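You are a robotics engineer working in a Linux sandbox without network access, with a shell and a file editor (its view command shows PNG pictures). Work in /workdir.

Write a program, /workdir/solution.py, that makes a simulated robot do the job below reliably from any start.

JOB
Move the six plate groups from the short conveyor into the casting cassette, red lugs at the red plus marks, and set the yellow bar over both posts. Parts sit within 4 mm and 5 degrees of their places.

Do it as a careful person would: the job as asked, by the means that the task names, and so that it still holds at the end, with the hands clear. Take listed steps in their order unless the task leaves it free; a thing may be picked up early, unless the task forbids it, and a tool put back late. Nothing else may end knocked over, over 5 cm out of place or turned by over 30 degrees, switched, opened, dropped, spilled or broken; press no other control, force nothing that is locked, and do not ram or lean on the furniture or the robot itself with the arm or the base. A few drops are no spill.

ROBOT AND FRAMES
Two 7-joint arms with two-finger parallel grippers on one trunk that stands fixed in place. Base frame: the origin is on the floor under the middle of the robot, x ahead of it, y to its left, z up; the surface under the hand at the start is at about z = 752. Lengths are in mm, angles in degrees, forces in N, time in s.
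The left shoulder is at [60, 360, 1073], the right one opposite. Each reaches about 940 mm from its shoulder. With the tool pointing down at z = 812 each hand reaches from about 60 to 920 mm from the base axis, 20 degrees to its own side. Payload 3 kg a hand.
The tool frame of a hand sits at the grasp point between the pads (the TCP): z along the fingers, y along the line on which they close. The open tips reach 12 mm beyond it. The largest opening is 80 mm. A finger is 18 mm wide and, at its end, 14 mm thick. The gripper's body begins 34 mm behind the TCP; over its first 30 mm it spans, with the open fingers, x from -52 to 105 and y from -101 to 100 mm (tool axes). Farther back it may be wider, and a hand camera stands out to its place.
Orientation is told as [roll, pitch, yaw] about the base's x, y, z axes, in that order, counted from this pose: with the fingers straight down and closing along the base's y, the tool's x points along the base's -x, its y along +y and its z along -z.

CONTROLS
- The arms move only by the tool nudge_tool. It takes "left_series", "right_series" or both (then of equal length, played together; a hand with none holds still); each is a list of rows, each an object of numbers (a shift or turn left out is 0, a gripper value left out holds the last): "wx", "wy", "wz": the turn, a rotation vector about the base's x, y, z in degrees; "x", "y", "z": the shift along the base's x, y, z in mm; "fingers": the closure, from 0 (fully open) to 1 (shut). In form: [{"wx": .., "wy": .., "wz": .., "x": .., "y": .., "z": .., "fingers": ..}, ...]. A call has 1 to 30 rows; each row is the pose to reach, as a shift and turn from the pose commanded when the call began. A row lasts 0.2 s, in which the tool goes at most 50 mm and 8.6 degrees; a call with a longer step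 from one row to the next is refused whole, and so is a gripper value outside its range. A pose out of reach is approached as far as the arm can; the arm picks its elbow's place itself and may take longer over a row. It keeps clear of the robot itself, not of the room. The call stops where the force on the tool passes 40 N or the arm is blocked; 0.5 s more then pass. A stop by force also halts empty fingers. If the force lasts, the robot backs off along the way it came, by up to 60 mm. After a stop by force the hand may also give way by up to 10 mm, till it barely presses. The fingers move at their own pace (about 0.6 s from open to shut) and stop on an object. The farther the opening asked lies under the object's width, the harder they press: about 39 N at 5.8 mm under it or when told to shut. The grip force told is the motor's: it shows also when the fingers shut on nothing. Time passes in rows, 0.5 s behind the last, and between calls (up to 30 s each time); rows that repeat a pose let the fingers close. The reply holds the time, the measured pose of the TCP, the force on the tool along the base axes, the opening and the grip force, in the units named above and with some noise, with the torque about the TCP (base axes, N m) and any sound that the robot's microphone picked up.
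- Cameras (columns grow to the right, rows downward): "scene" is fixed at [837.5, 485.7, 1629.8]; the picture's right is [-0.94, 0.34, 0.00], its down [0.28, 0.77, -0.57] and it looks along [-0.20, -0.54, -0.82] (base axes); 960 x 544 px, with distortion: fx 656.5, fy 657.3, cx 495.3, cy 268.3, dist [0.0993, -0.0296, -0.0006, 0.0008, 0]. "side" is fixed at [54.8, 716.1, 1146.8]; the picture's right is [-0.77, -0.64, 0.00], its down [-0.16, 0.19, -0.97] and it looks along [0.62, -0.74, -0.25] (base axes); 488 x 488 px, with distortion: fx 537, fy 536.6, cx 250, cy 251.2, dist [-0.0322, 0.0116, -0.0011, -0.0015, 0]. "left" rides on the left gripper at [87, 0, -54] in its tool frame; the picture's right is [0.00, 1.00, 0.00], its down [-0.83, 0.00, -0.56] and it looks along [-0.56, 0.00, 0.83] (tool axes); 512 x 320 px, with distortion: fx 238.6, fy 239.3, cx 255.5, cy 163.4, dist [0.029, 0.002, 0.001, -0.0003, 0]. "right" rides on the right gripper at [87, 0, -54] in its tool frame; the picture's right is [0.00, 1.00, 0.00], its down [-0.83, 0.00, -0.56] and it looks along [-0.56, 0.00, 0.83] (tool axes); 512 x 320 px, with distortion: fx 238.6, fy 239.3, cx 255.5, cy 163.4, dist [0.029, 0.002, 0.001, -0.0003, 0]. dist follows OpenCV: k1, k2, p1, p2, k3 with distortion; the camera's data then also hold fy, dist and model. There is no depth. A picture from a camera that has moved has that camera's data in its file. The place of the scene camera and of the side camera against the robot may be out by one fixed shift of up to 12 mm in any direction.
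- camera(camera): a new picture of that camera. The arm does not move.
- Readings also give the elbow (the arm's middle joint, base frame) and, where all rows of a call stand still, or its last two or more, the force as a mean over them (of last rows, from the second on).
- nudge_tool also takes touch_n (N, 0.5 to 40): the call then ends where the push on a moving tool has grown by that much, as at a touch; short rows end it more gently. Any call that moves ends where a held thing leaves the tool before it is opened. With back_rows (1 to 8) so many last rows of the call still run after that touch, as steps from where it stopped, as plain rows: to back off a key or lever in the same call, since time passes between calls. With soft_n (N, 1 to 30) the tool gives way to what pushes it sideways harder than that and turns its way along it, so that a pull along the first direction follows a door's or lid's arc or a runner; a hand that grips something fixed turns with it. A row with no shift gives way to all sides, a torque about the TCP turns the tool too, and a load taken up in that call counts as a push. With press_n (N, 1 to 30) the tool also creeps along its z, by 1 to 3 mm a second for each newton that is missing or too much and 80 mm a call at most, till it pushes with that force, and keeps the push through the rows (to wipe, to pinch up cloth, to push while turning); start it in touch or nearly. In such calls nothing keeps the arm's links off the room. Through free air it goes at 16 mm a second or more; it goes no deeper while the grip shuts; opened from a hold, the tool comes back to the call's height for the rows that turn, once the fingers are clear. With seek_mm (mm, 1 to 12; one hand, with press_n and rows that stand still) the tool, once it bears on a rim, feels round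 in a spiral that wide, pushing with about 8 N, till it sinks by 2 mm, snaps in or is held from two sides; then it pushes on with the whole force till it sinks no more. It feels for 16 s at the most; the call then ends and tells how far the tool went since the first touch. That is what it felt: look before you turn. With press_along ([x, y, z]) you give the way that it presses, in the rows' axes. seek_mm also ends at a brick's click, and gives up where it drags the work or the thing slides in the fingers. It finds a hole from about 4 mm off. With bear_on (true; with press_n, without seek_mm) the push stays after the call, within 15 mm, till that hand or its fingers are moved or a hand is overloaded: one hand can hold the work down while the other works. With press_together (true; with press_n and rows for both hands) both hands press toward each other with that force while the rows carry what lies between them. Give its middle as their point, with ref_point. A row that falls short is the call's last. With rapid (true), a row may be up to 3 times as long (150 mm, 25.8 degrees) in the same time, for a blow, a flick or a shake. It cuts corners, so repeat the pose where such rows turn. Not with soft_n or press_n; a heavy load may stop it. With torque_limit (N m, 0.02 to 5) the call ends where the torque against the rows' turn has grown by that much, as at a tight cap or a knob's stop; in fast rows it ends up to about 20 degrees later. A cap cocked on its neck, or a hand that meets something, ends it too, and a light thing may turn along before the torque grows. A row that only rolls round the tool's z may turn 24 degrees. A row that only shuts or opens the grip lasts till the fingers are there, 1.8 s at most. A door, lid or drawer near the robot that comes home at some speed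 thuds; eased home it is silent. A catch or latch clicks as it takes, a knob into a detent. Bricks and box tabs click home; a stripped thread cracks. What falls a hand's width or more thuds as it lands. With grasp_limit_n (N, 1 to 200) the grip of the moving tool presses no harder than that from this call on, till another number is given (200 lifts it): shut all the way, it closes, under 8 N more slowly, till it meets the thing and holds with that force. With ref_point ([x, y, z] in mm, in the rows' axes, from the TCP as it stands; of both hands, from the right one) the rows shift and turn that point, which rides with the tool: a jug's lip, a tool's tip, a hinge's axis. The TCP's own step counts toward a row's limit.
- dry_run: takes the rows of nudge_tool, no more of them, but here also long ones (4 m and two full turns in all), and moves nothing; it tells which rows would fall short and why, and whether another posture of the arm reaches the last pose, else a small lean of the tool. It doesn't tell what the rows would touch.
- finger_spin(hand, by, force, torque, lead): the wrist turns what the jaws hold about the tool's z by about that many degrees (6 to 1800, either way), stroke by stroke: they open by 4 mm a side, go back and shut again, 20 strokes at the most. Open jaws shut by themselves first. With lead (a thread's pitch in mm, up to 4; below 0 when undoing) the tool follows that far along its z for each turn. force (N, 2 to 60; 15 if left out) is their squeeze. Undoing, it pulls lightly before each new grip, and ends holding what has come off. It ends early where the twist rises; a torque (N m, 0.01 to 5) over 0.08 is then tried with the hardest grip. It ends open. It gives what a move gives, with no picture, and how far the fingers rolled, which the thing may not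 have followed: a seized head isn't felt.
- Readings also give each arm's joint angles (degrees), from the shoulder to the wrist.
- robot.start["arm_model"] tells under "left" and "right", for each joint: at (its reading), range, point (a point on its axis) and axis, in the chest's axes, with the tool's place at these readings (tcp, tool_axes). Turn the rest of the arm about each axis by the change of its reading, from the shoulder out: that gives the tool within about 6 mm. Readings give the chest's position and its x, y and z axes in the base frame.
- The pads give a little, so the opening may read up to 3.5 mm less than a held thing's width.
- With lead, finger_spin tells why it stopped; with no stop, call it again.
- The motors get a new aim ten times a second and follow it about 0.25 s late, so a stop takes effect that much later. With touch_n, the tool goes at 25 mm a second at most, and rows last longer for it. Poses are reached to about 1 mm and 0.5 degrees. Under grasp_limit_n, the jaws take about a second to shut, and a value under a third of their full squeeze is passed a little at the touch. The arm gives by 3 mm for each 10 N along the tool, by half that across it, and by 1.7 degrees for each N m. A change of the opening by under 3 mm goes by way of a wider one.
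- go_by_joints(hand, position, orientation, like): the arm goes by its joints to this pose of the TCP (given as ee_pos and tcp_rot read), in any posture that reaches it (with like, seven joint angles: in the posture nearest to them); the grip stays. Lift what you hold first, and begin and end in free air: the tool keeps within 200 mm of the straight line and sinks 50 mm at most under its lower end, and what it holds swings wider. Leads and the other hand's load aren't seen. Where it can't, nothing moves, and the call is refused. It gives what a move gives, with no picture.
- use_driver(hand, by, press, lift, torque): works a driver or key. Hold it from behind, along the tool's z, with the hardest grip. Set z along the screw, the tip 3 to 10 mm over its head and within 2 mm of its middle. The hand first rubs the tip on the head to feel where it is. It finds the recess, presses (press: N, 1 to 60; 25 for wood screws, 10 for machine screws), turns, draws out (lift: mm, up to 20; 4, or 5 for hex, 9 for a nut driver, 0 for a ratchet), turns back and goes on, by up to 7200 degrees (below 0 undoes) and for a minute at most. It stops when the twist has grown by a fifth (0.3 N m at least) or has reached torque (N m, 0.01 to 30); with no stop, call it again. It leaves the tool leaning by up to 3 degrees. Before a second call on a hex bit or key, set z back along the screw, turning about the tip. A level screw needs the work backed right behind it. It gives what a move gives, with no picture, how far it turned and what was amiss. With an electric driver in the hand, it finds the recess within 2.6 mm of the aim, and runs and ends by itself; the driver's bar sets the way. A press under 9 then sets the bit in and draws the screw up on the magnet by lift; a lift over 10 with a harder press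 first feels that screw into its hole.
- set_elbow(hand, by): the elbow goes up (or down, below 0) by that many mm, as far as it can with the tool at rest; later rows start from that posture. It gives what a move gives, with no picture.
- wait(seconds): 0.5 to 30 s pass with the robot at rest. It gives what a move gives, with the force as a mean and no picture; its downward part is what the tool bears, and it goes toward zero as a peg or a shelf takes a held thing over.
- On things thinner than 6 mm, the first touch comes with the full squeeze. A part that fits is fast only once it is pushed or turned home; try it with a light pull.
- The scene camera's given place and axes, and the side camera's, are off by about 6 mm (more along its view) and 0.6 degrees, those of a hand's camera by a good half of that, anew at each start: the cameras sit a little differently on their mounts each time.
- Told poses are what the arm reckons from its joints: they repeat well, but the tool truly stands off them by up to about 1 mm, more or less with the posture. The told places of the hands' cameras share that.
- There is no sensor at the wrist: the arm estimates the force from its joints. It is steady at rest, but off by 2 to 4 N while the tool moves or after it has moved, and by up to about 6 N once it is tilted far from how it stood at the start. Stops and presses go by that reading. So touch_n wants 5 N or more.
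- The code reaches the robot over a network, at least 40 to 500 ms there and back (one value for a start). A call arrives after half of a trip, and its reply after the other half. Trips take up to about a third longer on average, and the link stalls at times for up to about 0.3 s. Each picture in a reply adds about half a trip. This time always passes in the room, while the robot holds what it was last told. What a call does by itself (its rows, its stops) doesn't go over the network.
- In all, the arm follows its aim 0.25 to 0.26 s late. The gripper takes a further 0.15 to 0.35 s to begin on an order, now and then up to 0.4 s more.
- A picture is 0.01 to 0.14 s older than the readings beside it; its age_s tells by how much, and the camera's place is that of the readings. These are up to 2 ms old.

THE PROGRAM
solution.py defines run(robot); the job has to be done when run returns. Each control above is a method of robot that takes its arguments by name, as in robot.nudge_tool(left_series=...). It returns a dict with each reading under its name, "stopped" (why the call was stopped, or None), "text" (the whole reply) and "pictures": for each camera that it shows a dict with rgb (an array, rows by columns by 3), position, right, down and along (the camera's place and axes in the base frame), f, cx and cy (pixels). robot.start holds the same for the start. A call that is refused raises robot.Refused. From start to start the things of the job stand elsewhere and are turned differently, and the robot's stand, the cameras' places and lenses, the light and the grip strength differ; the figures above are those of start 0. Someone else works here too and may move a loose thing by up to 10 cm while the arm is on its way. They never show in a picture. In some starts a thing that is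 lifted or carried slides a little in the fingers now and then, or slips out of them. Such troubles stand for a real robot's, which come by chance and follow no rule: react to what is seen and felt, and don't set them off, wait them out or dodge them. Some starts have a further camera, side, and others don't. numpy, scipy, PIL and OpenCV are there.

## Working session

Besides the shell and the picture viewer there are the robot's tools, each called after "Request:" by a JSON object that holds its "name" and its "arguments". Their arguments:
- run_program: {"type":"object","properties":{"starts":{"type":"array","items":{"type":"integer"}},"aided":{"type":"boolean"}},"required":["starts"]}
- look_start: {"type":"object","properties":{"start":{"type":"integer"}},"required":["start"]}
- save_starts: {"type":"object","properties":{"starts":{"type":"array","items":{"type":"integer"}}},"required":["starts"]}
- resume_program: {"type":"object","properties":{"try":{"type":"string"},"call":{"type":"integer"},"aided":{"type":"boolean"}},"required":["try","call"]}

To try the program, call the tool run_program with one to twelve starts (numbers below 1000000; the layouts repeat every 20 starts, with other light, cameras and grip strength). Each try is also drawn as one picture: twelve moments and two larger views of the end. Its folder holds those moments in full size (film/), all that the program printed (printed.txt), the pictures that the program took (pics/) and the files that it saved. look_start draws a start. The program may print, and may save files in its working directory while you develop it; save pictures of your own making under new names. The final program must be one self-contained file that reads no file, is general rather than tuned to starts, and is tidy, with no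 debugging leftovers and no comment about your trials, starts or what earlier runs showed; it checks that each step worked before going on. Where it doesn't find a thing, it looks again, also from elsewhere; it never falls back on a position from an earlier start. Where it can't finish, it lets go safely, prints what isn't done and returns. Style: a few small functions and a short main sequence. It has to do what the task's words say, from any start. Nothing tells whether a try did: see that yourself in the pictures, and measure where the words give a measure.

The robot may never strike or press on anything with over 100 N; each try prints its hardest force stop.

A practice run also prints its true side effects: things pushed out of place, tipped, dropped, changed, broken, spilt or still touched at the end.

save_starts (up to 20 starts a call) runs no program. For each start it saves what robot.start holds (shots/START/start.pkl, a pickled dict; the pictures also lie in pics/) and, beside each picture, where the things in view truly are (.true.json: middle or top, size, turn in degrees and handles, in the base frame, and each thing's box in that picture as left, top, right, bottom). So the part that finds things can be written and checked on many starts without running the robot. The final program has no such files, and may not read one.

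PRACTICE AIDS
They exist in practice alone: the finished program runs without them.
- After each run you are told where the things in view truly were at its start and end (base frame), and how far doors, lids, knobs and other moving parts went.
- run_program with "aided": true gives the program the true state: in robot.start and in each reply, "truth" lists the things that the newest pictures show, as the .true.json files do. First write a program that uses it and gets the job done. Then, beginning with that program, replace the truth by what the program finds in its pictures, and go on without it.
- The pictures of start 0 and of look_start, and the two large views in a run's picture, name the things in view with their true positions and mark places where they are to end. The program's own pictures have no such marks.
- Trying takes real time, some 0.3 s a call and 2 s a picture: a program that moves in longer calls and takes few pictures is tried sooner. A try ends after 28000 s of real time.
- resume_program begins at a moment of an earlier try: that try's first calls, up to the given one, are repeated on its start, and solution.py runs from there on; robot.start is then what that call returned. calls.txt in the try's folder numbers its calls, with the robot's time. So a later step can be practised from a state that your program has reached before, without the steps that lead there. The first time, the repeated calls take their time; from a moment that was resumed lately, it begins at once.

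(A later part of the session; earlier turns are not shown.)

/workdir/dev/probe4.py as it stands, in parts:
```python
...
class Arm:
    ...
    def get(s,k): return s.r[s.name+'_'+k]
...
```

```bash
cd /workdir; cat > dev/main.py <<'E'
"""Load six plate groups into the casting cassette and set the hold-down bar over its posts.

Poses are 4 x 4 matrices in mm. The cassette's frame lies in the middle of its base plate's top, y along the
row of pockets. A group's frame lies in the middle of its foot, red lugs toward -x. The bar's frame lies in
the middle of its underside, x along it. A hand's frame lies at the TCP, z up, the camera toward -x.
"""
from collections import namedtuple
from itertools import product

import cv2
import numpy as np
from numpy.linalg import inv, norm
from scipy import ndimage
from scipy.optimize import least_squares
from scipy.spatial.transform import Rotation

X, Y, Z, ROLL, PITCH, YAW = range(6)

PLATE_Z = 752  # top of the cassette's base plate; the heights below count from it
POCKET_Y = 80 * (np.arange(6) - 2.5)
MARK_X, POST_Y = 81.3, 270
WALL_TOP, FIN_TOP, POST_SHOULDER, POST_TOP = 50, 110, 136, 162
GROUP_SIZE = np.array([118, 38, 151])
LUG_MIDDLE = np.array([-43, 0, 143])
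GRIP_HEIGHT, GRIP_HEIGHT_AT_POST = 123, 129  # TCP over a group's foot; the palm has to stay above a post
HANDLE_HEIGHT, HANDLE_WIDTH = 44, 18
PALM_HALF_LENGTH, PALM_HEIGHT = 101, 34
BAR_WAIT_X = -169  # here the palm passes beside the loaded cassette
TRAVEL_Z = PLATE_Z + 250

# A thing as the cameras see it: boxes (low and high corner) that either have its colour or hide it.
Model = namedtuple("Model", "colour shown hiding")
LUGS = Model("red", [[(-50, y - 1.15, 136.3), (-35.6, y + 1.15, 150.1)] for y in range(-14, 15, 7)], [])
BAR = Model("yellow", [[(-290.5, -14, 0), (290.5, 14, 12)]],
            [[(x - 4, -4, 11.9), (x + 4, 4, 12)] for x in (-POST_Y, POST_Y)]
            + [[(x - 6, -7, 12), (x + 6, 7, 40)] for x in (-56, 56)] + [[(-62, -9, 40), (62, 9, 52)]])


class Trouble(Exception):
    """A step did not work out."""


def require(condition, complaint):
    if not condition:
        raise Trouble(complaint)


# ---------------------------------------------------------------- geometry

def frame(x=0, y=0, z=0, roll=0, pitch=0, yaw=0):
    pose = np.eye(4)
    pose[:3, :3] = Rotation.from_euler("xyz", [roll, pitch, yaw], degrees=True).as_matrix()
    pose[:3, 3] = x, y, z
    return pose


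def numbers(pose):
    return np.r_[pose[:3, 3], Rotation.from_matrix(pose[:3, :3]).as_euler("xyz", degrees=True)]


def apply(pose, points):
    return np.asarray(points, float) @ pose[:3, :3].T + pose[:3, 3]


def at_height(pose, z):
    return frame(z=z - pose[Z, 3]) @ pose


def alike(pose, other, mm, degrees, point=(0, 0, 0)):
    change = inv(pose) @ other
    return norm(apply(change, point) - point) < mm and norm(numbers(change)[3:]) < degrees


def levelled(pose, point, degrees):
    """The pose set upright about the point if it leans by less than that, else as it is."""
    roll, pitch, yaw = numbers(pose)[3:]
    if np.hypot(roll, pitch) > degrees:
        return pose
    return frame(*apply(pose, point), yaw=yaw) @ frame(*np.negative(point))


def plane(half_x, half_y, step):
    x, y = np.meshgrid(np.arange(-half_x, half_x + 0.1, step), np.arange(-half_y, half_y + 0.1, step), indexing="ij")
    return np.stack([x, y, 0 * x], -1)


# ---------------------------------------------------------------- pictures

class View:
    """A hand camera's picture. The rows from the fingertips on, if these are given, count as hidden."""

    def __init__(self, picture, mount, fingertips=None):
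        self.told = np.eye(4)
        self.told[:3] = np.transpose([picture[key] for key in ("right", "down", "along", "position")])
        self.pose = self.told @ mount
        self.focal = np.array([picture["f"], picture.get("fy", picture["f"])])
        self.centre = np.array([picture["cx"], picture["cy"]])
        self.dist = np.array(picture.get("dist", np.zeros(5)), float)
        rows = None if fingertips is None else int(self.pixels(fingertips)[1])
        r, g, b = np.moveaxis(picture["rgb"][:rows].astype(np.float32), 2, 0)
        light = (r + g + b) / 3 + 20
        self.chroma = {"red": r - g, "yellow": g - b}
        self.hue = {"red": (r - np.maximum(g, b)) / light, "yellow": (np.minimum(r, g) - b) / light,
                    "blue": (b - np.maximum(r, g)) / light}
        lens = np.vstack([np.c_[np.diag(self.focal), self.centre], [0, 0, 1]])
        grid = np.indices(r.shape, float)[::-1].reshape(2, -1).T
        self.rays = np.float32(np.c_[cv2.undistortPoints(grid[:, None], lens, self.dist)[:, 0], np.ones(r.size)])

    def pixels(self, points):
        seen = apply(inv(self.pose), points)
        x, y = np.moveaxis(np.clip(seen[..., :2] / np.maximum(seen[..., 2:], 1), -2, 2), -1, 0)
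        k1, k2, p1, p2, k3 = self.dist
        r = x * x + y * y
        gain = 1 + r * (k1 + r * (k2 + r * k3)) + 2 * (p1 * y + p2 * x)
        return np.stack([x * gain + p2 * r, y * gain + p1 * r], -1) * self.focal + self.centre

    def sample(self, colour, points, blur=0):
        """How pure that colour is where the points show; NaN where they don't."""
        where = np.moveaxis(self.pixels(points), -1, 0)[::-1]
        return ndimage.map_coordinates(ndimage.gaussian_filter(self.hue[colour], blur), where, order=1, cval=np.nan)


def agreed(views, colour, points, blur=0):
    """The least of that colour that any view shows at the points; 0 where fewer than two show them."""
    samples = np.array([view.sample(colour, points, blur) for view in views])
    return np.where(np.isfinite(samples).sum(0) > 1, np.fmin.reduce(samples), 0)


def box_faces(view, pose, boxes, rays, blur):
    """How much of each ray's blurred pixel the boxes' visible faces cover, indexed [face axis, box, ray]."""
    camera = np.float32(inv(pose) @ view.pose)
    rays = camera[:3, :3] @ rays.T * np.float32(0.85 * view.focal[0] / blur)
    corners = np.float32(boxes) - camera[:3, 3]
    faces = np.clip(0, corners[:, 0], corners[:, 1])

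    def between_edges(axis, across):
        face, edges = faces[:, axis, None, None], corners[:, :, across, None]
        sides = np.tanh((rays[across] * face - rays[axis] * edges) * (np.sign(face) / np.hypot(face, edges + 1e-3)))
        return np.maximum(sides[:, 0] - sides[:, 1], 0) / 2

    return np.array([between_edges(axis, axis - 1) * between_edges(axis, axis - 2) for axis in range(3)])


def render(view, pose, model, rays, blur):
    """The share of the model's coloured faces in each ray's pixel, indexed [face axis, ray]."""
    faces = box_faces(view, pose, model.shown + model.hiding, rays, blur)
    picture = np.zeros_like(faces[:, 0])
    for box in np.argsort(-norm(apply(pose, np.mean(model.shown, 1)) - view.pose[:3, 3], axis=1)):
        picture = picture * (1 - faces[:, box].sum(0)) + faces[:, box]
    return picture * np.prod(1 - faces[:, len(model.shown):].sum(0), 0)


def comparison(view, pose, model, scale):
    """A function that tells how the model at a pose near this one differs from the view, blurred by scale mm."""
    low, high = np.min(model.shown, (0, 1)), np.max(model.shown, (0, 1))
    hull = [[low - 2 * scale - 4, high + 2 * scale + 4]]
    near = np.flatnonzero(box_faces(view, pose, hull, view.rays, 0.5).sum((0, 1)) > 0.5)
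    if len(near) < 100:
        return None
    near = np.random.default_rng(0).permutation(near)[:1500 if scale else 6000]
    rays = view.rays[near]
    blur = scale * view.focal[0] / norm(apply(pose, (low + high) / 2) - view.pose[:3, 3])
    seen = ndimage.gaussian_filter(view.chroma[model.colour], blur).ravel()[near]
    sharp = scale < 1
    trust = 1 - 0.8 * sharp * render(view, pose, model, rays, 1.5)[Y]  # flanks are shaded unevenly
    seen = (seen - seen.mean()) / (seen.std() + 1e-3) * trust

    def misfit(moved):
        faces = render(view, moved, model, rays, np.hypot(blur, 1))
        shades = np.transpose(np.vstack([faces if sharp else faces.sum(0), np.ones(len(rays))]) * trust)
        return seen - shades @ np.linalg.lstsq(shades, seen, rcond=1e-3)[0]

    return misfit


def fit(views, model, pose, free, scales=(5, 2, 0.7, 0)):
    """Move the model along its free axes, coarse to fine, till it looks like the views: (pose, match up to 1)."""
    pivot = frame(*np.mean(model.shown, (0, 1)))
    axes = np.eye(6)[list(free)]
    for scale in scales:
        misfits = [misfit for view in views if (misfit := comparison(view, pose, model, scale))]
        if not misfits:
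            return pose, 0

        def moved(step):
            return pose @ pivot @ frame(*step @ axes) @ inv(pivot)

        def errors(step):
            return np.concatenate([misfit(moved(step)) for misfit in misfits])

        step = np.zeros(len(axes))
        stiffness = 0.01 + 0.1 * scale * (np.array(free) >= ROLL)
        for _ in range(8):
            error = errors(step)
            slopes = np.array([errors(step + 0.1 * unit) - error for unit in np.eye(len(axes))]) / 0.1
            weighted = slopes / (1 + 4 * error ** 2)
            change = np.linalg.solve(weighted @ slopes.T + np.diag(stiffness), -weighted @ error - stiffness * step)
            step += change / max(1, abs(change).max() / (scale + 2))
            if abs(change).max() < 0.03 + scale / 20:
                break
        pose, match = moved(step), 1 - np.mean(errors(step) ** 2)
    return pose, match


def best_match(picture, spots, shape, yaws):
    """Slide and turn shape(x, y), a pattern of weights, over a picture sampled at the spots: (score, spot, yaw)."""
    grid = plane(320, 320, norm(spots[0, 1] - spots[0, 0]))
    found = []
    for yaw in yaws:
        weights = shape(*np.moveaxis(apply(frame(yaw=-yaw), grid)[..., :2], 2, 0))
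        score = cv2.filter2D(np.float32(picture), -1, weights / weights.clip(0).sum(), borderType=cv2.BORDER_CONSTANT)
        found.append((score.max(), tuple(spots.reshape(-1, 3)[score.argmax()]), yaw))
    return max(found)


# ---------------------------------------------------------------- finding things

def find_cassette(views):
    """The rough pose of the cassette by its red end walls, and at which end of each pocket (+-1) they are."""
    spots = plane(360, 600, 4) + (520, 0, PLATE_Z + WALL_TOP)
    red = agreed(views, "red", spots).clip(0, 0.7)

    def by_turns(first):
        def walls(x, y):
            pocket = abs(y[..., None] - POCKET_Y) < 27
            return (abs(abs(x) - 64) < 5) * np.sign(x) * (pocket @ ends)
        ends = first * (-1) ** np.arange(6)
        return *best_match(red, spots, walls, range(-30, 31, 2)), tuple(ends)

    score, (x, y, _), yaw, red_ends = max(by_turns(1), by_turns(-1))
    require(score > 0.25, "the cassette is not to be seen")
    return frame(x, y, PLATE_Z, yaw=yaw), red_ends


def find_mark(view, mark):
    """The pixel of the red plus that lies within 10 mm of that pose, if all of it shows."""
    x, y, _ = abs(plane(12, 12, 0.5)).T
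    cross = ndimage.gaussian_filter(np.float32((np.minimum(x, y) < 2.3) & (np.maximum(x, y) < 9.3)), 2)
    patch = np.nan_to_num(view.sample("red", apply(mark, plane(24, 24, 0.5))))
    score = cv2.matchTemplate(patch, cross, cv2.TM_CCOEFF_NORMED)
    peak = np.maximum(score - score.max() + 0.1, 0)
    if score.max() < 0.85 or peak[[0, -1]].any() or peak[:, [0, -1]].any():
        return None
    return view.pixels(apply(mark, [*np.multiply(ndimage.center_of_mass(peak), 0.5) - 12, 0]))


def calibrate(views_by_hand, cassette, red_ends):
    """The exact pose of the cassette and how each camera sits on its hand, both from the plus marks."""
    marks = [(end * MARK_X, y, 0.5) for end, y in zip(red_ends, POCKET_Y)]
    sightings = [(hand, view, mark, pixel) for hand, views in enumerate(views_by_hand) for view in views
                 for mark in marks if (pixel := find_mark(view, cassette @ frame(*mark))) is not None]
    for hand in (0, 1):
        ends = [np.sign(mark[X]) for seen_by, _, mark, _ in sightings if seen_by == hand]
        require(min(ends.count(1), ends.count(-1)) >= 2, "too few plus marks are to be seen")
    spread = np.r_[50, 50, 0.3, 10, np.tile([3, 3, 3, 0.5, 0.5, 0.5], 2)]

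    def unpack(values):
        return cassette @ frame(*values[:3], yaw=values[3]), [frame(*values[4:10]), frame(*values[10:])]

    def errors(values):
        pose, mounts = unpack(values)
        for hand, view, _, _ in sightings:
            view.pose = view.told @ mounts[hand]
        misses = [view.pixels(apply(pose, mark)) - pixel for _, view, mark, pixel in sightings]
        return np.r_[np.ravel(misses), 0.3 * values / spread]

    result = least_squares(errors, 0 * spread, loss="soft_l1", f_scale=0.4)
    require(np.median(abs(result.fun)) < 0.5, "the plus marks do not agree")
    return unpack(result.x)


def sits_in(views, pocket):
    pose, match = fit(views, LUGS, pocket, (X, Y, Z, YAW), scales=(2, 0.7, 0))
    return match > 0.8 and alike(pose, pocket, 6, 5, LUG_MIDDLE)


def find_groups(views, cassette):
    """The poses of the groups: red spots on which the views agree, with the blue separators to one side."""
    heights = np.arange(96, 210, 6)[:, None] * (0, 0, 1)
    spots = apply(cassette, plane(280, 420, 4)[:, :, None] + heights + (50, 0, 0))
    red = agreed(views, "red", spots, blur=2)
    peaks = (red == ndimage.maximum_filter(red, 9)) & (red > 0.25)
    turns = [frame(yaw=yaw) for yaw in range(-180, 180, 5)]
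    tops = np.array([apply(turn, plane(36, 12, 3) + (52, 0, -12)) for turn in turns])
    found = []
    for spot in spots[peaks]:
        blue = agreed(views, "blue", spot + tops, blur=1).clip(-0.1, 0.2).mean((1, 2))
        guess = frame(*spot) @ turns[blue.argmax()] @ frame(*-LUG_MIDDLE)
        found.append(fit(views, LUGS, guess, (X, Y, Z, PITCH, YAW)))
    groups = []
    for pose, match in sorted(found, key=lambda candidate: -candidate[1]):
        if match > 0.8 and not any(alike(pose, other, 25, 999, LUG_MIDDLE) for other in groups):
            groups.append(levelled(pose, LUG_MIDDLE, 12))
    return groups


def find_bar(views, cassette):
    def strip(x, y):
        return (abs(x) < 290) * ((abs(y) < 14) - 0.5 * (abs(abs(y) - 26) < 7)) - (abs(x) < 55) * (abs(y) < 8)

    found = []
    for top in (0, 75, POST_SHOULDER + 20):
        spots = plane(320, 520, 4) + apply(cassette, (0, 0, top))
        _, spot, yaw = best_match(agreed(views, "yellow", spots).clip(0, 0.8), spots, strip, range(0, 180, 2))
        found.append(fit(views, BAR, frame(*spot, yaw=yaw) @ frame(z=-12), range(6), scales=(10, 5, 2, 0)))
    bar, match = max(found, key=lambda candidate: candidate[1])
    require(match > 0.75, "the bar is not to be seen")
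    return bar


# ---------------------------------------------------------------- the robot

class Arm:
    def __init__(self, robot, name):
        self.robot, self.name, self.reply = robot, name, robot.start
        self.side = 1 if name == "left" else -1
        self.mount = np.eye(4)

    def read(self, what):
        return self.reply[f"{self.name}_{what}"]

    @property
    def pose(self):
        return frame(*self.read("ee_pos"), *self.read("tcp_rot"))

    def holds(self, width, within=4):
        return abs(self.read("finger_gap") - width) < within and self.read("finger_force") > 5

    def wound(self, pose):
        """The pose's numbers, with the yaw counted the way that this wrist gets there."""
        values = numbers(pose)
        values[YAW] = self.side * ((self.side * values[YAW] + 232) % 360 - 232)
        return values

    def turns_to(self, pose):
        return -205 < self.side * self.wound(pose)[YAW] < 100

    def look(self, between_fingers=False):
        picture = self.robot.camera(camera=self.name)["pictures"][self.name]
        return View(picture, self.mount, None if between_fingers else apply(self.pose, (-14, 0, -12)))

    def send(self, rows, **limits):
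        try:
            self.reply = self.robot.nudge_tool(**{f"{self.name}_series": rows}, **limits)
        except self.robot.Refused as refusal:
            raise Trouble(f"a move was refused: {refusal}")
        return not self.reply["stopped"]

    def fingers(self, gap, force=200):
        self.send([{"fingers": 1 - min(gap, 80) / 80}] * 4, grasp_limit_n=force)

    def follow(self, goals, step, **limits):
        """Go through the poses on straight lines, easing in and out; False if the arm was stopped."""
        path = [self.wound(self.pose)]
        for goal in goals:
            way = self.wound(goal) - path[-1]
            count = int(max(norm(way[:3]) / step, abs(way[3:]).sum() / 8)) + 1
            path += list(path[-1] + np.convolve(np.ones(count), np.ones(3)).cumsum()[:, None] / (3 * count) * way)
        poses = [frame(*values) for values in path + path[-1:]]
        for first in range(0, len(poses) - 1, 30):
            start, rows = poses[first], []
            for pose in poses[first + 1:first + 31]:
                turn = Rotation.from_matrix(pose[:3, :3] @ start[:3, :3].T).as_rotvec(degrees=True)
                rows.append(dict(zip(("x", "y", "z", "wx", "wy", "wz"), np.r_[(pose - start)[:3, 3], turn].tolist())))
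            if not self.send(rows, **limits):
                return False
        return True

    def move(self, *goals, step=45):
        require(self.follow(goals, step), f"the {self.name} hand was stopped: {self.reply['stopped']}")
        require(alike(self.pose, goals[-1], 8, 3), f"the {self.name} hand fell short of its aim")

    def feel(self, goal, force):
        """Go slowly toward the pose; True if the hand met something on the way."""
        return not self.follow([goal], 5, touch_n=force)

    def travel(self, goal):
        """Go to the pose above everything that stands on the table."""
        over = [at_height(pose, max(pose[Z, 3], TRAVEL_Z)) for pose in (self.pose, goal)]
        self.move(*over, goal)

    def park(self):
        rest = frame(400, 520 * self.side, 1180)
        if not alike(self.pose, rest, 10, 5):
            self.travel(rest)

    def let_go(self):
        """Set down what is in the hand, if anything, and rise."""
        self.send([{"z": 0}] * 3)
        if self.holds(40, within=33):
            self.feel(at_height(self.pose, PLATE_Z + 25), 9)
            self.fingers(self.read("finger_gap") + 16)
        self.follow([at_height(self.pose, max(self.pose[Z, 3], TRAVEL_Z + 50))], 25)


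class Cell:
    """The two arms, of which one works at a time, and the cassette once it is found."""

    def __init__(self, robot):
        self.arms = [Arm(robot, "left"), Arm(robot, "right")]
        self.arm = self.arms[0]
        self.cassette, self.pockets = None, []

    def use(self, arm):
        for other in self.arms:
            if other is not arm:
                other.park()
        self.arm = arm
        return arm

    def arm_for(self, pose):
        return min(self.arms, key=lambda arm: (not arm.turns_to(pose), -arm.side * pose[Y, 3]))

    def tour(self, origin, stations):
        """The views of the left and of the right hand from poses given for the left one; the right mirrors them."""
        views = {}
        for arm in sorted(self.arms, key=lambda arm: arm is not self.arm):
            self.use(arm)
            for x, y, z, pitch, yaw in stations:
                arm.travel(origin @ frame(x, y * arm.side, z, 0, pitch, yaw * arm.side))
                views.setdefault(arm, []).append(arm.look())
        return [views[arm] for arm in self.arms]

    def overview(self, attempt):
        """Four views of the work place, from somewhat other places at each attempt."""
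        x, y = [(0, 0), (-25, 30), (-50, 60)][attempt % 3]
        return sum(self.tour(self.cassette, [(70 + x, 170 + y, 400, 0, 0), (-20 + x, 160 + y, 500, 14, 0)]), [])


# ---------------------------------------------------------------- the groups

def outline(group):
    """Points around the group as seen from above, all at the height of its top."""
    points = apply(group, plane(1, 1, 0.25).reshape(-1, 1, 3) * GROUP_SIZE / 2 + np.outer((0, 1), (0, 0, GROUP_SIZE[Z])))
    points[..., Z] = points[..., Z].max()
    return points.reshape(-1, 3)


def highest_within(pose, half_sizes, obstacles):
    inside = (abs(apply(inv(pose), obstacles)[:, :2]) < half_sizes).all(1)
    return obstacles[inside, Z].max(initial=0)


def carry_route(cell, pocket, obstacles):
    """Poses for the held group's foot on the lowest way to above the pocket.

    It goes around what is tall, and comes in at a slant so that the pocket's walls would bear it if it fell.
    """
    arm, cassette = cell.arm, cell.cassette
    x0, y0 = apply(inv(cassette), arm.pose[:3, 3])[:2]
    y1 = apply(inv(cassette), pocket[:3, 3])[Y]
    yaw0, yaw1 = (arm.wound(pose)[YAW] - numbers(cassette)[YAW] for pose in (arm.pose, pocket))
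    routes = []
    for slant, aside, mouth in product((20, -20, 0), (0, 15, -15, 40, -40), (y1, (y0 + y1) / 2)):
        route = np.array([(x0, y0, yaw0), (min(x0, 95), y0, yaw0), (min(x0, 65), mouth, yaw0 + slant),
                          (0, y1 + aside, yaw0 + slant), (0, y1 + aside, yaw1 + np.clip(yaw0 + slant - yaw1, -30, 30)),
                          (0, y1, yaw1)])
        steps = np.linspace(route[:-1], route[1:], 12, axis=1).reshape(-1, 3)
        tops = [highest_within(cassette @ frame(x, y, yaw=yaw), GROUP_SIZE[:2] / 2 + 7, obstacles) for x, y, yaw in steps]
        level = max(FIN_TOP, round(max(tops) - cassette[Z, 3], -1)) + 12
        routes.append((level, slant == 0, abs(np.diff(route, axis=0)).sum(), route.tolist()))
    level, _, _, route = min(routes)
    return [cassette @ frame(x, y, level, yaw=yaw) for x, y, yaw in route]


def pick_group(arm, group, grip_height):
    """Look at the group from close by till it stands where it is expected, and grip it."""
    arm.fingers(60)
    for _ in range(4):
        arm.travel(group @ frame(-45, 0, 202))
        seen, match = fit([arm.look()], LUGS, group, range(6), scales=(10, 5, 2, 0.7, 0))
        require(match > 0.85, "a group is not where it was")
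        expected, group = group, levelled(seen, LUG_MIDDLE, 7)
        if alike(group, expected, 8, 8, LUG_MIDDLE):
            break
    else:
        raise Trouble("the looks at a group do not agree")
    arm.move(group @ frame(z=GROUP_SIZE[Z] + 10), step=25)
    require(not arm.feel(group @ frame(z=grip_height), 12), "the fingers met something over a group")
    arm.fingers(0)
    require(arm.holds(GROUP_SIZE[Y]), "the fingers missed a group")


def group_in_hand(arm, grip_height):
    """The pose of the held group in the hand's frame; between the pads it can only slide and pitch."""
    seen, match = fit([arm.look(between_fingers=True)], LUGS, arm.pose @ frame(z=-grip_height), (X, Y, Z, PITCH, YAW))
    require(match > 0.7 and arm.holds(GROUP_SIZE[Y]), "a group is no longer in the hand")
    held = inv(arm.pose) @ seen
    x, _, z = apply(held, LUG_MIDDLE)
    return levelled(frame(x, 0, z, pitch=numbers(held)[PITCH]) @ frame(*-LUG_MIDDLE), LUG_MIDDLE, 1.5)


def seat_group(arm, pocket, grip_height):
    """Lower the held group into the pocket below it, a little to one side if it catches on the rim."""
    for x, y in (0, 0), (0, 0), (3, 0), (-3, 0), (0, 2.5), (0, -2.5):
        held = group_in_hand(arm, grip_height)
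        over = pocket @ frame(x, y, WALL_TOP + 14) @ inv(held)
        arm.move(over, step=20)
        arm.feel(pocket @ frame(x, y, -5) @ inv(held), 9)
        require(arm.holds(GROUP_SIZE[Y]), "a group is no longer in the hand")
        if (inv(pocket) @ arm.pose @ held)[Z, 3] < 10:
            arm.fingers(52)
            arm.move(at_height(arm.pose, TRAVEL_Z), step=30)
            require(sits_in([arm.look()], pocket), "a group does not sit in its pocket")
            return
        arm.move(over, step=10)
    arm.move(over @ frame(yaw=20))
    raise Trouble("a group does not go into its pocket")


def move_group(cell, group, pocket, obstacles):
    arm = cell.use(cell.arm_for(group))
    at_post = abs(apply(inv(cell.cassette), pocket[:3, 3])[Y]) > POST_Y - PALM_HALF_LENGTH - 20
    grip_height = GRIP_HEIGHT_AT_POST if at_post else GRIP_HEIGHT
    pick_group(arm, group, grip_height)
    route = [foot @ frame(z=grip_height) for foot in carry_route(cell, pocket, obstacles)]
    arm.move(at_height(arm.pose, route[0][Z, 3]), *route[:2], step=25)
    arm.move(*route[2:], step=25)
    seat_group(arm, pocket, grip_height)


def load_groups(cell, attempt):
    """True if all pockets are seen to be filled; else move the groups that are to be found into the empty ones."""
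    views = cell.overview(attempt)
    filled, empty = [], []
    for pocket in cell.pockets:
        (filled if sits_in(views, pocket) else empty).append(pocket)
    if not empty:
        return True
    loose = [group for group in find_groups(views, cell.cassette)
             if not any(alike(group, pocket, 25, 999, LUG_MIDDLE) for pocket in filled)][:len(empty)]
    require(len(loose) == len(empty), f"{len(empty) - len(loose)} of the groups are not to be seen")
    jobs = list(zip(sorted(loose, key=lambda group: (inv(cell.cassette) @ group)[Y, 3]), empty))
    posts = apply(cell.cassette, [(x, y + side * POST_Y, POST_TOP) for x, y, side in product((-8, 0, 8), (-10, 10), (-1, 1))])

    def around(job):
        others = filled + [other[0] for other in jobs if other is not job]
        return np.vstack([posts] + [outline(group) for group in others])

    def urgency(job):
        """Groups with room for the fingers first; of these, strays, and then those that need room to be turned."""
        group, pocket = job
        arm = cell.arm_for(group)
        crowded = highest_within(group, (15, 50), around(job)) > group[Z, 3] + FIN_TOP
        on_conveyor = (inv(cell.cassette) @ group)[X, 3] > 150
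        return crowded, on_conveyor, arm is not cell.arm, alike(group, pocket, 999, 45), abs(pocket[Y, 3] - cell.cassette[Y, 3])

    while jobs:
        job = min(jobs, key=urgency)
        move_group(cell, *job, around(job))
        jobs = [other for other in jobs if other is not job]
        filled.append(job[1])
    return False


# ---------------------------------------------------------------- the bar

def facing(arm, bar):
    """The bar's pose with the end in front that suits this wrist."""
    return min(bar, bar @ frame(yaw=180), key=lambda pose: abs(arm.wound(pose)[YAW] + 90 * arm.side))


def look_at_bar(cell, bar):
    """Take the nearer hand over the bar and measure it there."""
    arm = cell.use(cell.arms[int(bar[Y, 3] + cell.cassette[Y, 3] < 0)])
    arm.fingers(HANDLE_WIDTH + 26)
    x, y, z = bar[:3, 3]
    arm.travel(frame(x + 20, y, z + 340, pitch=20))
    bar, match = fit([arm.look()], BAR, bar, range(6), scales=(10, 5, 2, 0))
    require(match > 0.8, "the bar is not where it was")
    roll, pitch, yaw = numbers(bar)[3:]
    require(abs(roll) < 40, "the bar lies on its side")
    return arm, facing(arm, frame(*bar[:3, 3], roll * (abs(roll) > 6), pitch * (abs(pitch) > 1), yaw))


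def grip_bar(arm, bar, lean=0, force=200):
    """Look once more on the way down, then grip the handle."""
    handle = bar @ frame(z=HANDLE_HEIGHT + abs(lean) / 15, roll=lean)
    arm.travel(frame(z=130) @ handle)
    seen, match = fit([arm.look()], BAR, bar, (X, Y, YAW))
    require(match > 0.7 and alike(seen, bar, 4, 1.5), "the bar has been moved")
    arm.move(frame(z=30) @ handle, step=20)
    require(not arm.feel(handle, 12), "the hand met something over the bar")
    arm.fingers(0, force)
    require(arm.holds(HANDLE_WIDTH + abs(lean) / 5, within=6), "the fingers missed the bar's handle")
    return inv(handle) @ bar


def release_bar(arm):
    arm.fingers(HANDLE_WIDTH + 26)
    arm.move(at_height(arm.pose, max(arm.pose[Z, 3] + 100, TRAVEL_Z)), step=30)


def in_the_palms_way(cell, bar):
    """Whether groups in the cassette would keep the upright hand from the bar's handle."""
    x, y, z = apply(inv(cell.cassette), bar[:3, 3])
    return z < WALL_TOP and abs(y) < POST_Y and BAR_WAIT_X + 5 < x < 0


def shift_bar(cell, arm, bar, lean):
    """Move the bar away from the cassette: just off the table with the hand upright, or sliding with it leaned."""
    held = grip_bar(arm, bar, lean, force=15 if lean else 200)
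    _, y, z = apply(inv(cell.cassette), bar[:3, 3])
    hand = facing(arm, cell.cassette @ frame(BAR_WAIT_X, y, z, yaw=90)) @ inv(held)
    lift = frame(z=1 if lean else 6)
    arm.move(lift @ arm.pose, lift @ hand, step=10)
    if not lean:
        arm.feel(frame(z=-5) @ hand, 7)
    release_bar(arm)


def make_room(cell, attempt):
    """True if the bar will be within the hand's reach beside the loaded cassette; else move it there."""
    arm, bar = look_at_bar(cell, find_bar(cell.overview(attempt), cell.cassette))
    if in_the_palms_way(cell, bar):
        shift_bar(cell, arm, bar, lean=0)
        arm, bar = look_at_bar(cell, find_bar_near(cell, bar, arm))
    return not in_the_palms_way(cell, bar)


def find_bar_near(cell, bar, arm):
    _, y, z = apply(inv(cell.cassette), bar[:3, 3])
    return cell.cassette @ frame(BAR_WAIT_X, y, z, yaw=90)


def thread_bar(arm, seat, held):
    """Lower the held bar over the posts below it, a little to one side if it catches on them."""
    for x, y, yaw in (0, 0, 0), (0, 0, 0.5), (0, 0, -0.5), (0, 2.5, 0), (0, -2.5, 0), (3, 0, 0), (-3, 0, 0):
        seen, match = fit([arm.look()], BAR, arm.pose @ held, (X, Y, Z), scales=(5, 2, 0))
        require(match > 0.7 and arm.holds(HANDLE_WIDTH), "the bar is no longer in the hand")
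        slide = (inv(arm.pose @ held) @ seen)[X, 3]
        aim = seat @ frame(x - slide * (abs(slide) > 2), y, yaw=yaw) @ inv(held)
        over = frame(z=POST_TOP - POST_SHOULDER + 12) @ aim
        arm.move(over, step=10)
        arm.feel(frame(z=-6) @ aim, 7)
        require(arm.holds(HANDLE_WIDTH), "the bar is no longer in the hand")
        if arm.pose[Z, 3] - aim[Z, 3] < 6:
            return release_bar(arm)
        arm.move(over, step=10)
    raise Trouble("the bar does not go over the posts")


def set_bar(cell, attempt):
    """True if the bar is seen on the posts over six seated groups; else carry it there."""
    views = cell.overview(attempt)
    bar = find_bar(views, cell.cassette)
    seat = cell.cassette @ frame(z=POST_SHOULDER, yaw=90)
    if alike(facing(cell.arm, bar), facing(cell.arm, seat), 4, 5):
        require(all(sits_in(views, pocket) for pocket in cell.pockets), "not all groups are seen in their pockets")
        return True
    arm, bar = look_at_bar(cell, bar)
    x, y, _ = apply(inv(cell.cassette), bar[:3, 3])
    if in_the_palms_way(cell, bar):
        leans = np.radians(np.arange(31, 60))
        clear = PALM_HALF_LENGTH * np.cos(leans) - PALM_HEIGHT * np.sin(leans) < -x - GROUP_SIZE[X] / 2 - 6
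        require(clear.any(), "the bar lies too close to the groups")
        shift_bar(cell, arm, bar, lean=arm.side * np.degrees(leans[clear.argmax()]))
        return False
    held = grip_bar(arm, bar)
    seat = facing(arm, seat)
    over = at_height(seat, cell.cassette[Z, 3] + POST_TOP + 14)
    beside = frame(*apply(cell.cassette, (max(x, -95), y, 0))[:2], over[Z, 3], *numbers(bar)[3:])
    lifted = at_height(bar, max(bar[Z, 3] + 10, cell.cassette[Z, 3] + 90))
    arm.move(*(pose @ inv(held) for pose in (lifted, at_height(beside, max(beside[Z, 3], lifted[Z, 3])), over)), step=20)
    thread_bar(arm, seat, held)
    return False


# ---------------------------------------------------------------- the job

def locate_cassette(cell, attempt):
    """Find the cassette from high up, then measure it and the cameras from around it."""
    x, y = [(450, 0), (400, -100), (500, 100), (400, 100), (500, -100)][attempt % 5]
    rough, red_ends = find_cassette(sum(cell.tour(frame(x, y, PLATE_Z), [(0, 170, 500, 12, 0)]), []))
    stations = [(-60, 60, 320, 20, 0), (-75, 60, 250, 0, 0), (-90, 150, 280, 0, -90), (75, 60, 260, 0, -180)]
    cell.cassette, mounts = calibrate(cell.tour(rough, stations), rough, red_ends)
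    for arm, mount in zip(cell.arms, mounts):
        arm.mount = mount
    cell.pockets = [cell.cassette @ frame(y=y, yaw=180 * (end > 0)) for end, y in zip(red_ends, POCKET_Y)]
    return True


def persist(cell, step, attempts):
    """Repeat the step till it reports that its result is there to be seen."""
    for attempt in range(attempts):
        try:
            if step(cell, attempt):
                return True
        except Trouble as trouble:
            print(f"Looking again: {trouble}")
            cell.arm.let_go()
    return False


def run(robot):
    cell = Cell(robot)
    if not persist(cell, locate_cassette, 5):
        print("Not done: the cassette was not found; no group is loaded and the bar is not set.")
    else:
        persist(cell, make_room, 3)
        if not persist(cell, load_groups, 10):
            print("Not done: not all groups sit in the cassette, and the bar is not set.")
        elif not persist(cell, set_bar, 8):
            print("Not done: the groups were loaded, but the bar is not seen over them on both posts.")
        else:
            print("Done: six groups sit in the cassette and the bar lies over both posts.")
    persist(cell, lambda *_: not cell.arm.park(), 2)
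E
cat > dev/wrap.py <<'E'


# ======================= development wrapper (not part of the program) =======================
import pickle, sys, time, traceback
_LOG, _TXT, _SEEN = [], [], {}
_DROPS = {}
def _things(r): return [t for t in r.get('truth', []) if 'plate group' in t['name'] or 'hold-down' in t['name']]
def _where():
    names = [f.name for f in traceback.extract_stack() if f.name in globals() and not f.name.startswith('_') and f.name not in ('run', 'persist')]
    return '/'.join(names)
class _Spy:
    def __init__(s, robot):
        s.robot, s.Refused = robot, robot.Refused
        s.start = {k: v for k, v in robot.start.items() if k != 'truth'}; s.last = {h: robot.start for h in ('left', 'right')}; s.t = 0; s.n = 0; s.count = {}
    def note(s, r):
        for t in _things(r):
            key = (t['name'][:4], tuple(t['centre']), t['yaw'], t['tilt'])
            if key not in _SEEN: _SEEN[key] = 1; _TXT.append('      truth ' + str(key))
    def nudge_tool(s, **kw):
        h = 'left' if 'left_series' in kw else 'right'; w = _where(); s.n += 1
        kw = _hook(s, h, w, kw)
        r = s.robot.nudge_tool(**kw); s.last[h] = r; s.t = r['time_s']
        extra = {k[:30]: str(v)[:110] for k, v in r.items() if not k.startswith(('left_', 'right_', 'chest', 'stop')) and k not in ('text', 'time_s', 'stopped', 'truth', 'pictures') and 'allow' not in k}
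        _TXT.append(f"{s.t} #{s.n} {w} {h} n{len(kw[h+'_series'])} {r[h+'_ee_pos']} {r[h+'_tcp_rot']} F {r[h+'_contact_force']} gap {r[h+'_finger_gap']} {r[h+'_finger_force']} {(r['stopped'] or '')[:100]} {extra or ''}")
        s.note(r)
        return {k: v for k, v in r.items() if k != 'truth'}
    def camera(s, camera):
        r = s.robot.camera(camera=camera); l = s.last[camera]; s.n += 1
        _LOG.append(dict(tag=_where(), cam=camera, pic=r['pictures'][camera], truth=r.get('truth'), pose=np.r_[l[camera + '_ee_pos'], l[camera + '_tcp_rot']], t=s.t))
        _TXT.append(f"{s.t} #{s.n} picture {len(_LOG)-1} {_where()}"); s.note(r)
        return {k: v for k, v in r.items() if k != 'truth'}
def _hook(s, h, w, kw): return kw
_fit, _calibrate, _run, _route = fit, calibrate, run, carry_route
def fit(views, model, pose, free, **kw):
    p, m = _fit(views, model, pose, free, **kw)
    _TXT.append(f"   fit {_where()} {model.colour} {m:.2f} centre {apply(p, (0, 0, 75.5 if model is LUGS else 26)).round(1).tolist()} {numbers(p)[3:].round(1).tolist()} moved {numbers(inv(pose) @ p).round(1).tolist()}")
    return p, m
def calibrate(*a):
    c, m = _calibrate(*a); _LOG[0]['cal'] = (c, dict(left=m[0], right=m[1]), a[2])
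    _TXT.append(f"   cal {numbers(c).round(2).tolist()} {[numbers(x).round(2).tolist() for x in m]}")
    return c, m
def carry_route(cell, *a):
    r = _route(cell, *a); _TXT.append('   route ' + str([numbers(inv(cell.cassette) @ p)[[0, 1, 2, 5]].round().astype(int).tolist() for p in r])); return r
def run(robot):
    spy = _Spy(robot); t0 = time.process_time()
    try: _run(spy)
    finally:
        pickle.dump(_LOG, open('log.pkl', 'wb')); open('trace.txt', 'w').write('\n'.join(_TXT)); print('cpu', round(time.process_time() - t0), 'pictures', len(_LOG))
E
cat > dev/t7.py <<'E'
import pickle,sys,time; sys.path.insert(0,'/workdir/dev')
from main import *
np.set_printoptions(suppress=True,linewidth=200)
cal=pickle.load(open('/workdir/dev/cal.pkl','rb'))
def V(e,m=None): return View(e['pic'],np.eye(4) if m is None else m[e['cam']],apply(frame(*e['pose']),(-14,0,-12)))
import main
_bm=best_match
def bm(*a):
    r=_bm(*a); S.append(round(float(r[0]),2)); return r
main.best_match=bm
for run,(c,m,sides) in list(cal.items())[1:]:
    L=pickle.load(open(f'/workdir/runs/{run}/log.pkl','rb')); t=time.time(); S=[]
    print(run,numbers(find_cassette([V(e) for e in L[:2]])[0]).round(),S,round(time.time()-t,1),V(L[0]).hue['red'].shape,V(L[1]).hue['red'].shape)
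    for i,e in enumerate(L):
        if e['tag'] in('over','end') and e['cam']=='left':
            views=[V(f,m) for f in L[i:i+2]]; t=time.time(); S=[]
            b=find_bar(views,c); T=[t for t in e['truth'] if 'hold' in t['name']][0]
            print('   ',e['tag'],(apply(b,(0,0,26))-T['centre']).round(1),numbers(b)[3:].round(1),T['yaw'],S,round(time.time()-t,1),[sits_in(views,c@frame(y=y,yaw=180*(s>0))) for s,y in zip(sides,POCKET_Y)].count(True))
        if e['tag'] in('shiftshut','barheld'):
            H=frame(*e['pose']); b,s=fit([V(e,m)],BAR,H@frame(z=-44),(X,Y,Z),scales=(5,2,0)); print('   ',e['tag'],numbers(inv(H)@b)[:3].round(1),round(s,2))
E
python dev/t7.py
```

```text
008_start4 [ 520. -148.  752.    0.    0.    0.] [0.6, 0.5] 0.3 (220, 512) (220, 512)
    over [0.4 0.5 1.6] [ 0.   0.1 93.2] -87.0 [0.43, 0.34, 0.17] 1.6 0
    shiftshut [ -0.1   0.1 -42.2] 0.93
008_start8 [472. -48. 752.   0.   0.   0.] [0.59, 0.5] 0.3 (222, 512) (221, 512)
    over [-1.4 -0.7  1.6] [-0.7  0.2 94.5] -86.0 [0.42, 0.3, 0.15] 1.5 0
    shiftshut [  0.4  -0.2 -41.8] 0.93
    barheld [  0.2   0.2 -41.9] 0.93
    end [-0.9 -1.7  3.2] [ 0.3 -0.4 90.1] -90.0 [0.3, 0.32, 0.33] 1.8 6
008_start9 [ 472. -100.  752.    0.    0.    0.] [0.62, 0.52] 0.2 (222, 512) (221, 512)
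    over [0.1 0.6 1.7] [ 0.2  0.1 91. ] -89.0 [0.41, 0.32, 0.18] 1.6 0
    shiftshut [ -0.3   0.6 -42.6] 0.94
008_start10 [468.  44. 752.   0.   0.   0.] [0.35, 0.32] 0.2 (220, 512) (220, 512)
    over [-1.   0.3  0.8] [-0.7  0.3 90.7] -89.0 [0.33, 0.25, 0.15] 1.7 0
    shiftshut [  0.5   0.7 -43. ] 0.94
    barheld [ -0.2   0.7 -41.4] 0.94
    end [ 0.7 -1.2  3. ] [ 1.5 -0.8 90.2] -90.0 [0.35, 0.36, 0.35] 2.0 6
008_start11 [420. -96. 752.   0.   0.   0.] [0.56, 0.48] 0.3 (220, 512) (221, 512)
    over [-0.1  2.8  1.6] [-0.   0.3 90.3] -90.0 [0.33, 0.26, 0.15] 1.8 0
    shiftshut [ -0.9   1.1 -43.4] 0.94
008_start12 [ 572. -148.  752.    0.    0.    0.] [0.57, 0.48] 0.3 (220, 512) (220, 512)
    over [0.6 0.8 2. ] [-0.4  0.2 88.5] -91.0 [0.47, 0.35, 0.19] 1.6 0
    shiftshut [  1.    0.4 -42.9] 0.93
    barheld [  1.1   0.4 -43.1] 0.94
    end [0.3 0.1 2.3] [-0.1 -0.1 89.7] -90.0 [0.39, 0.41, 0.4] 1.9 6
```

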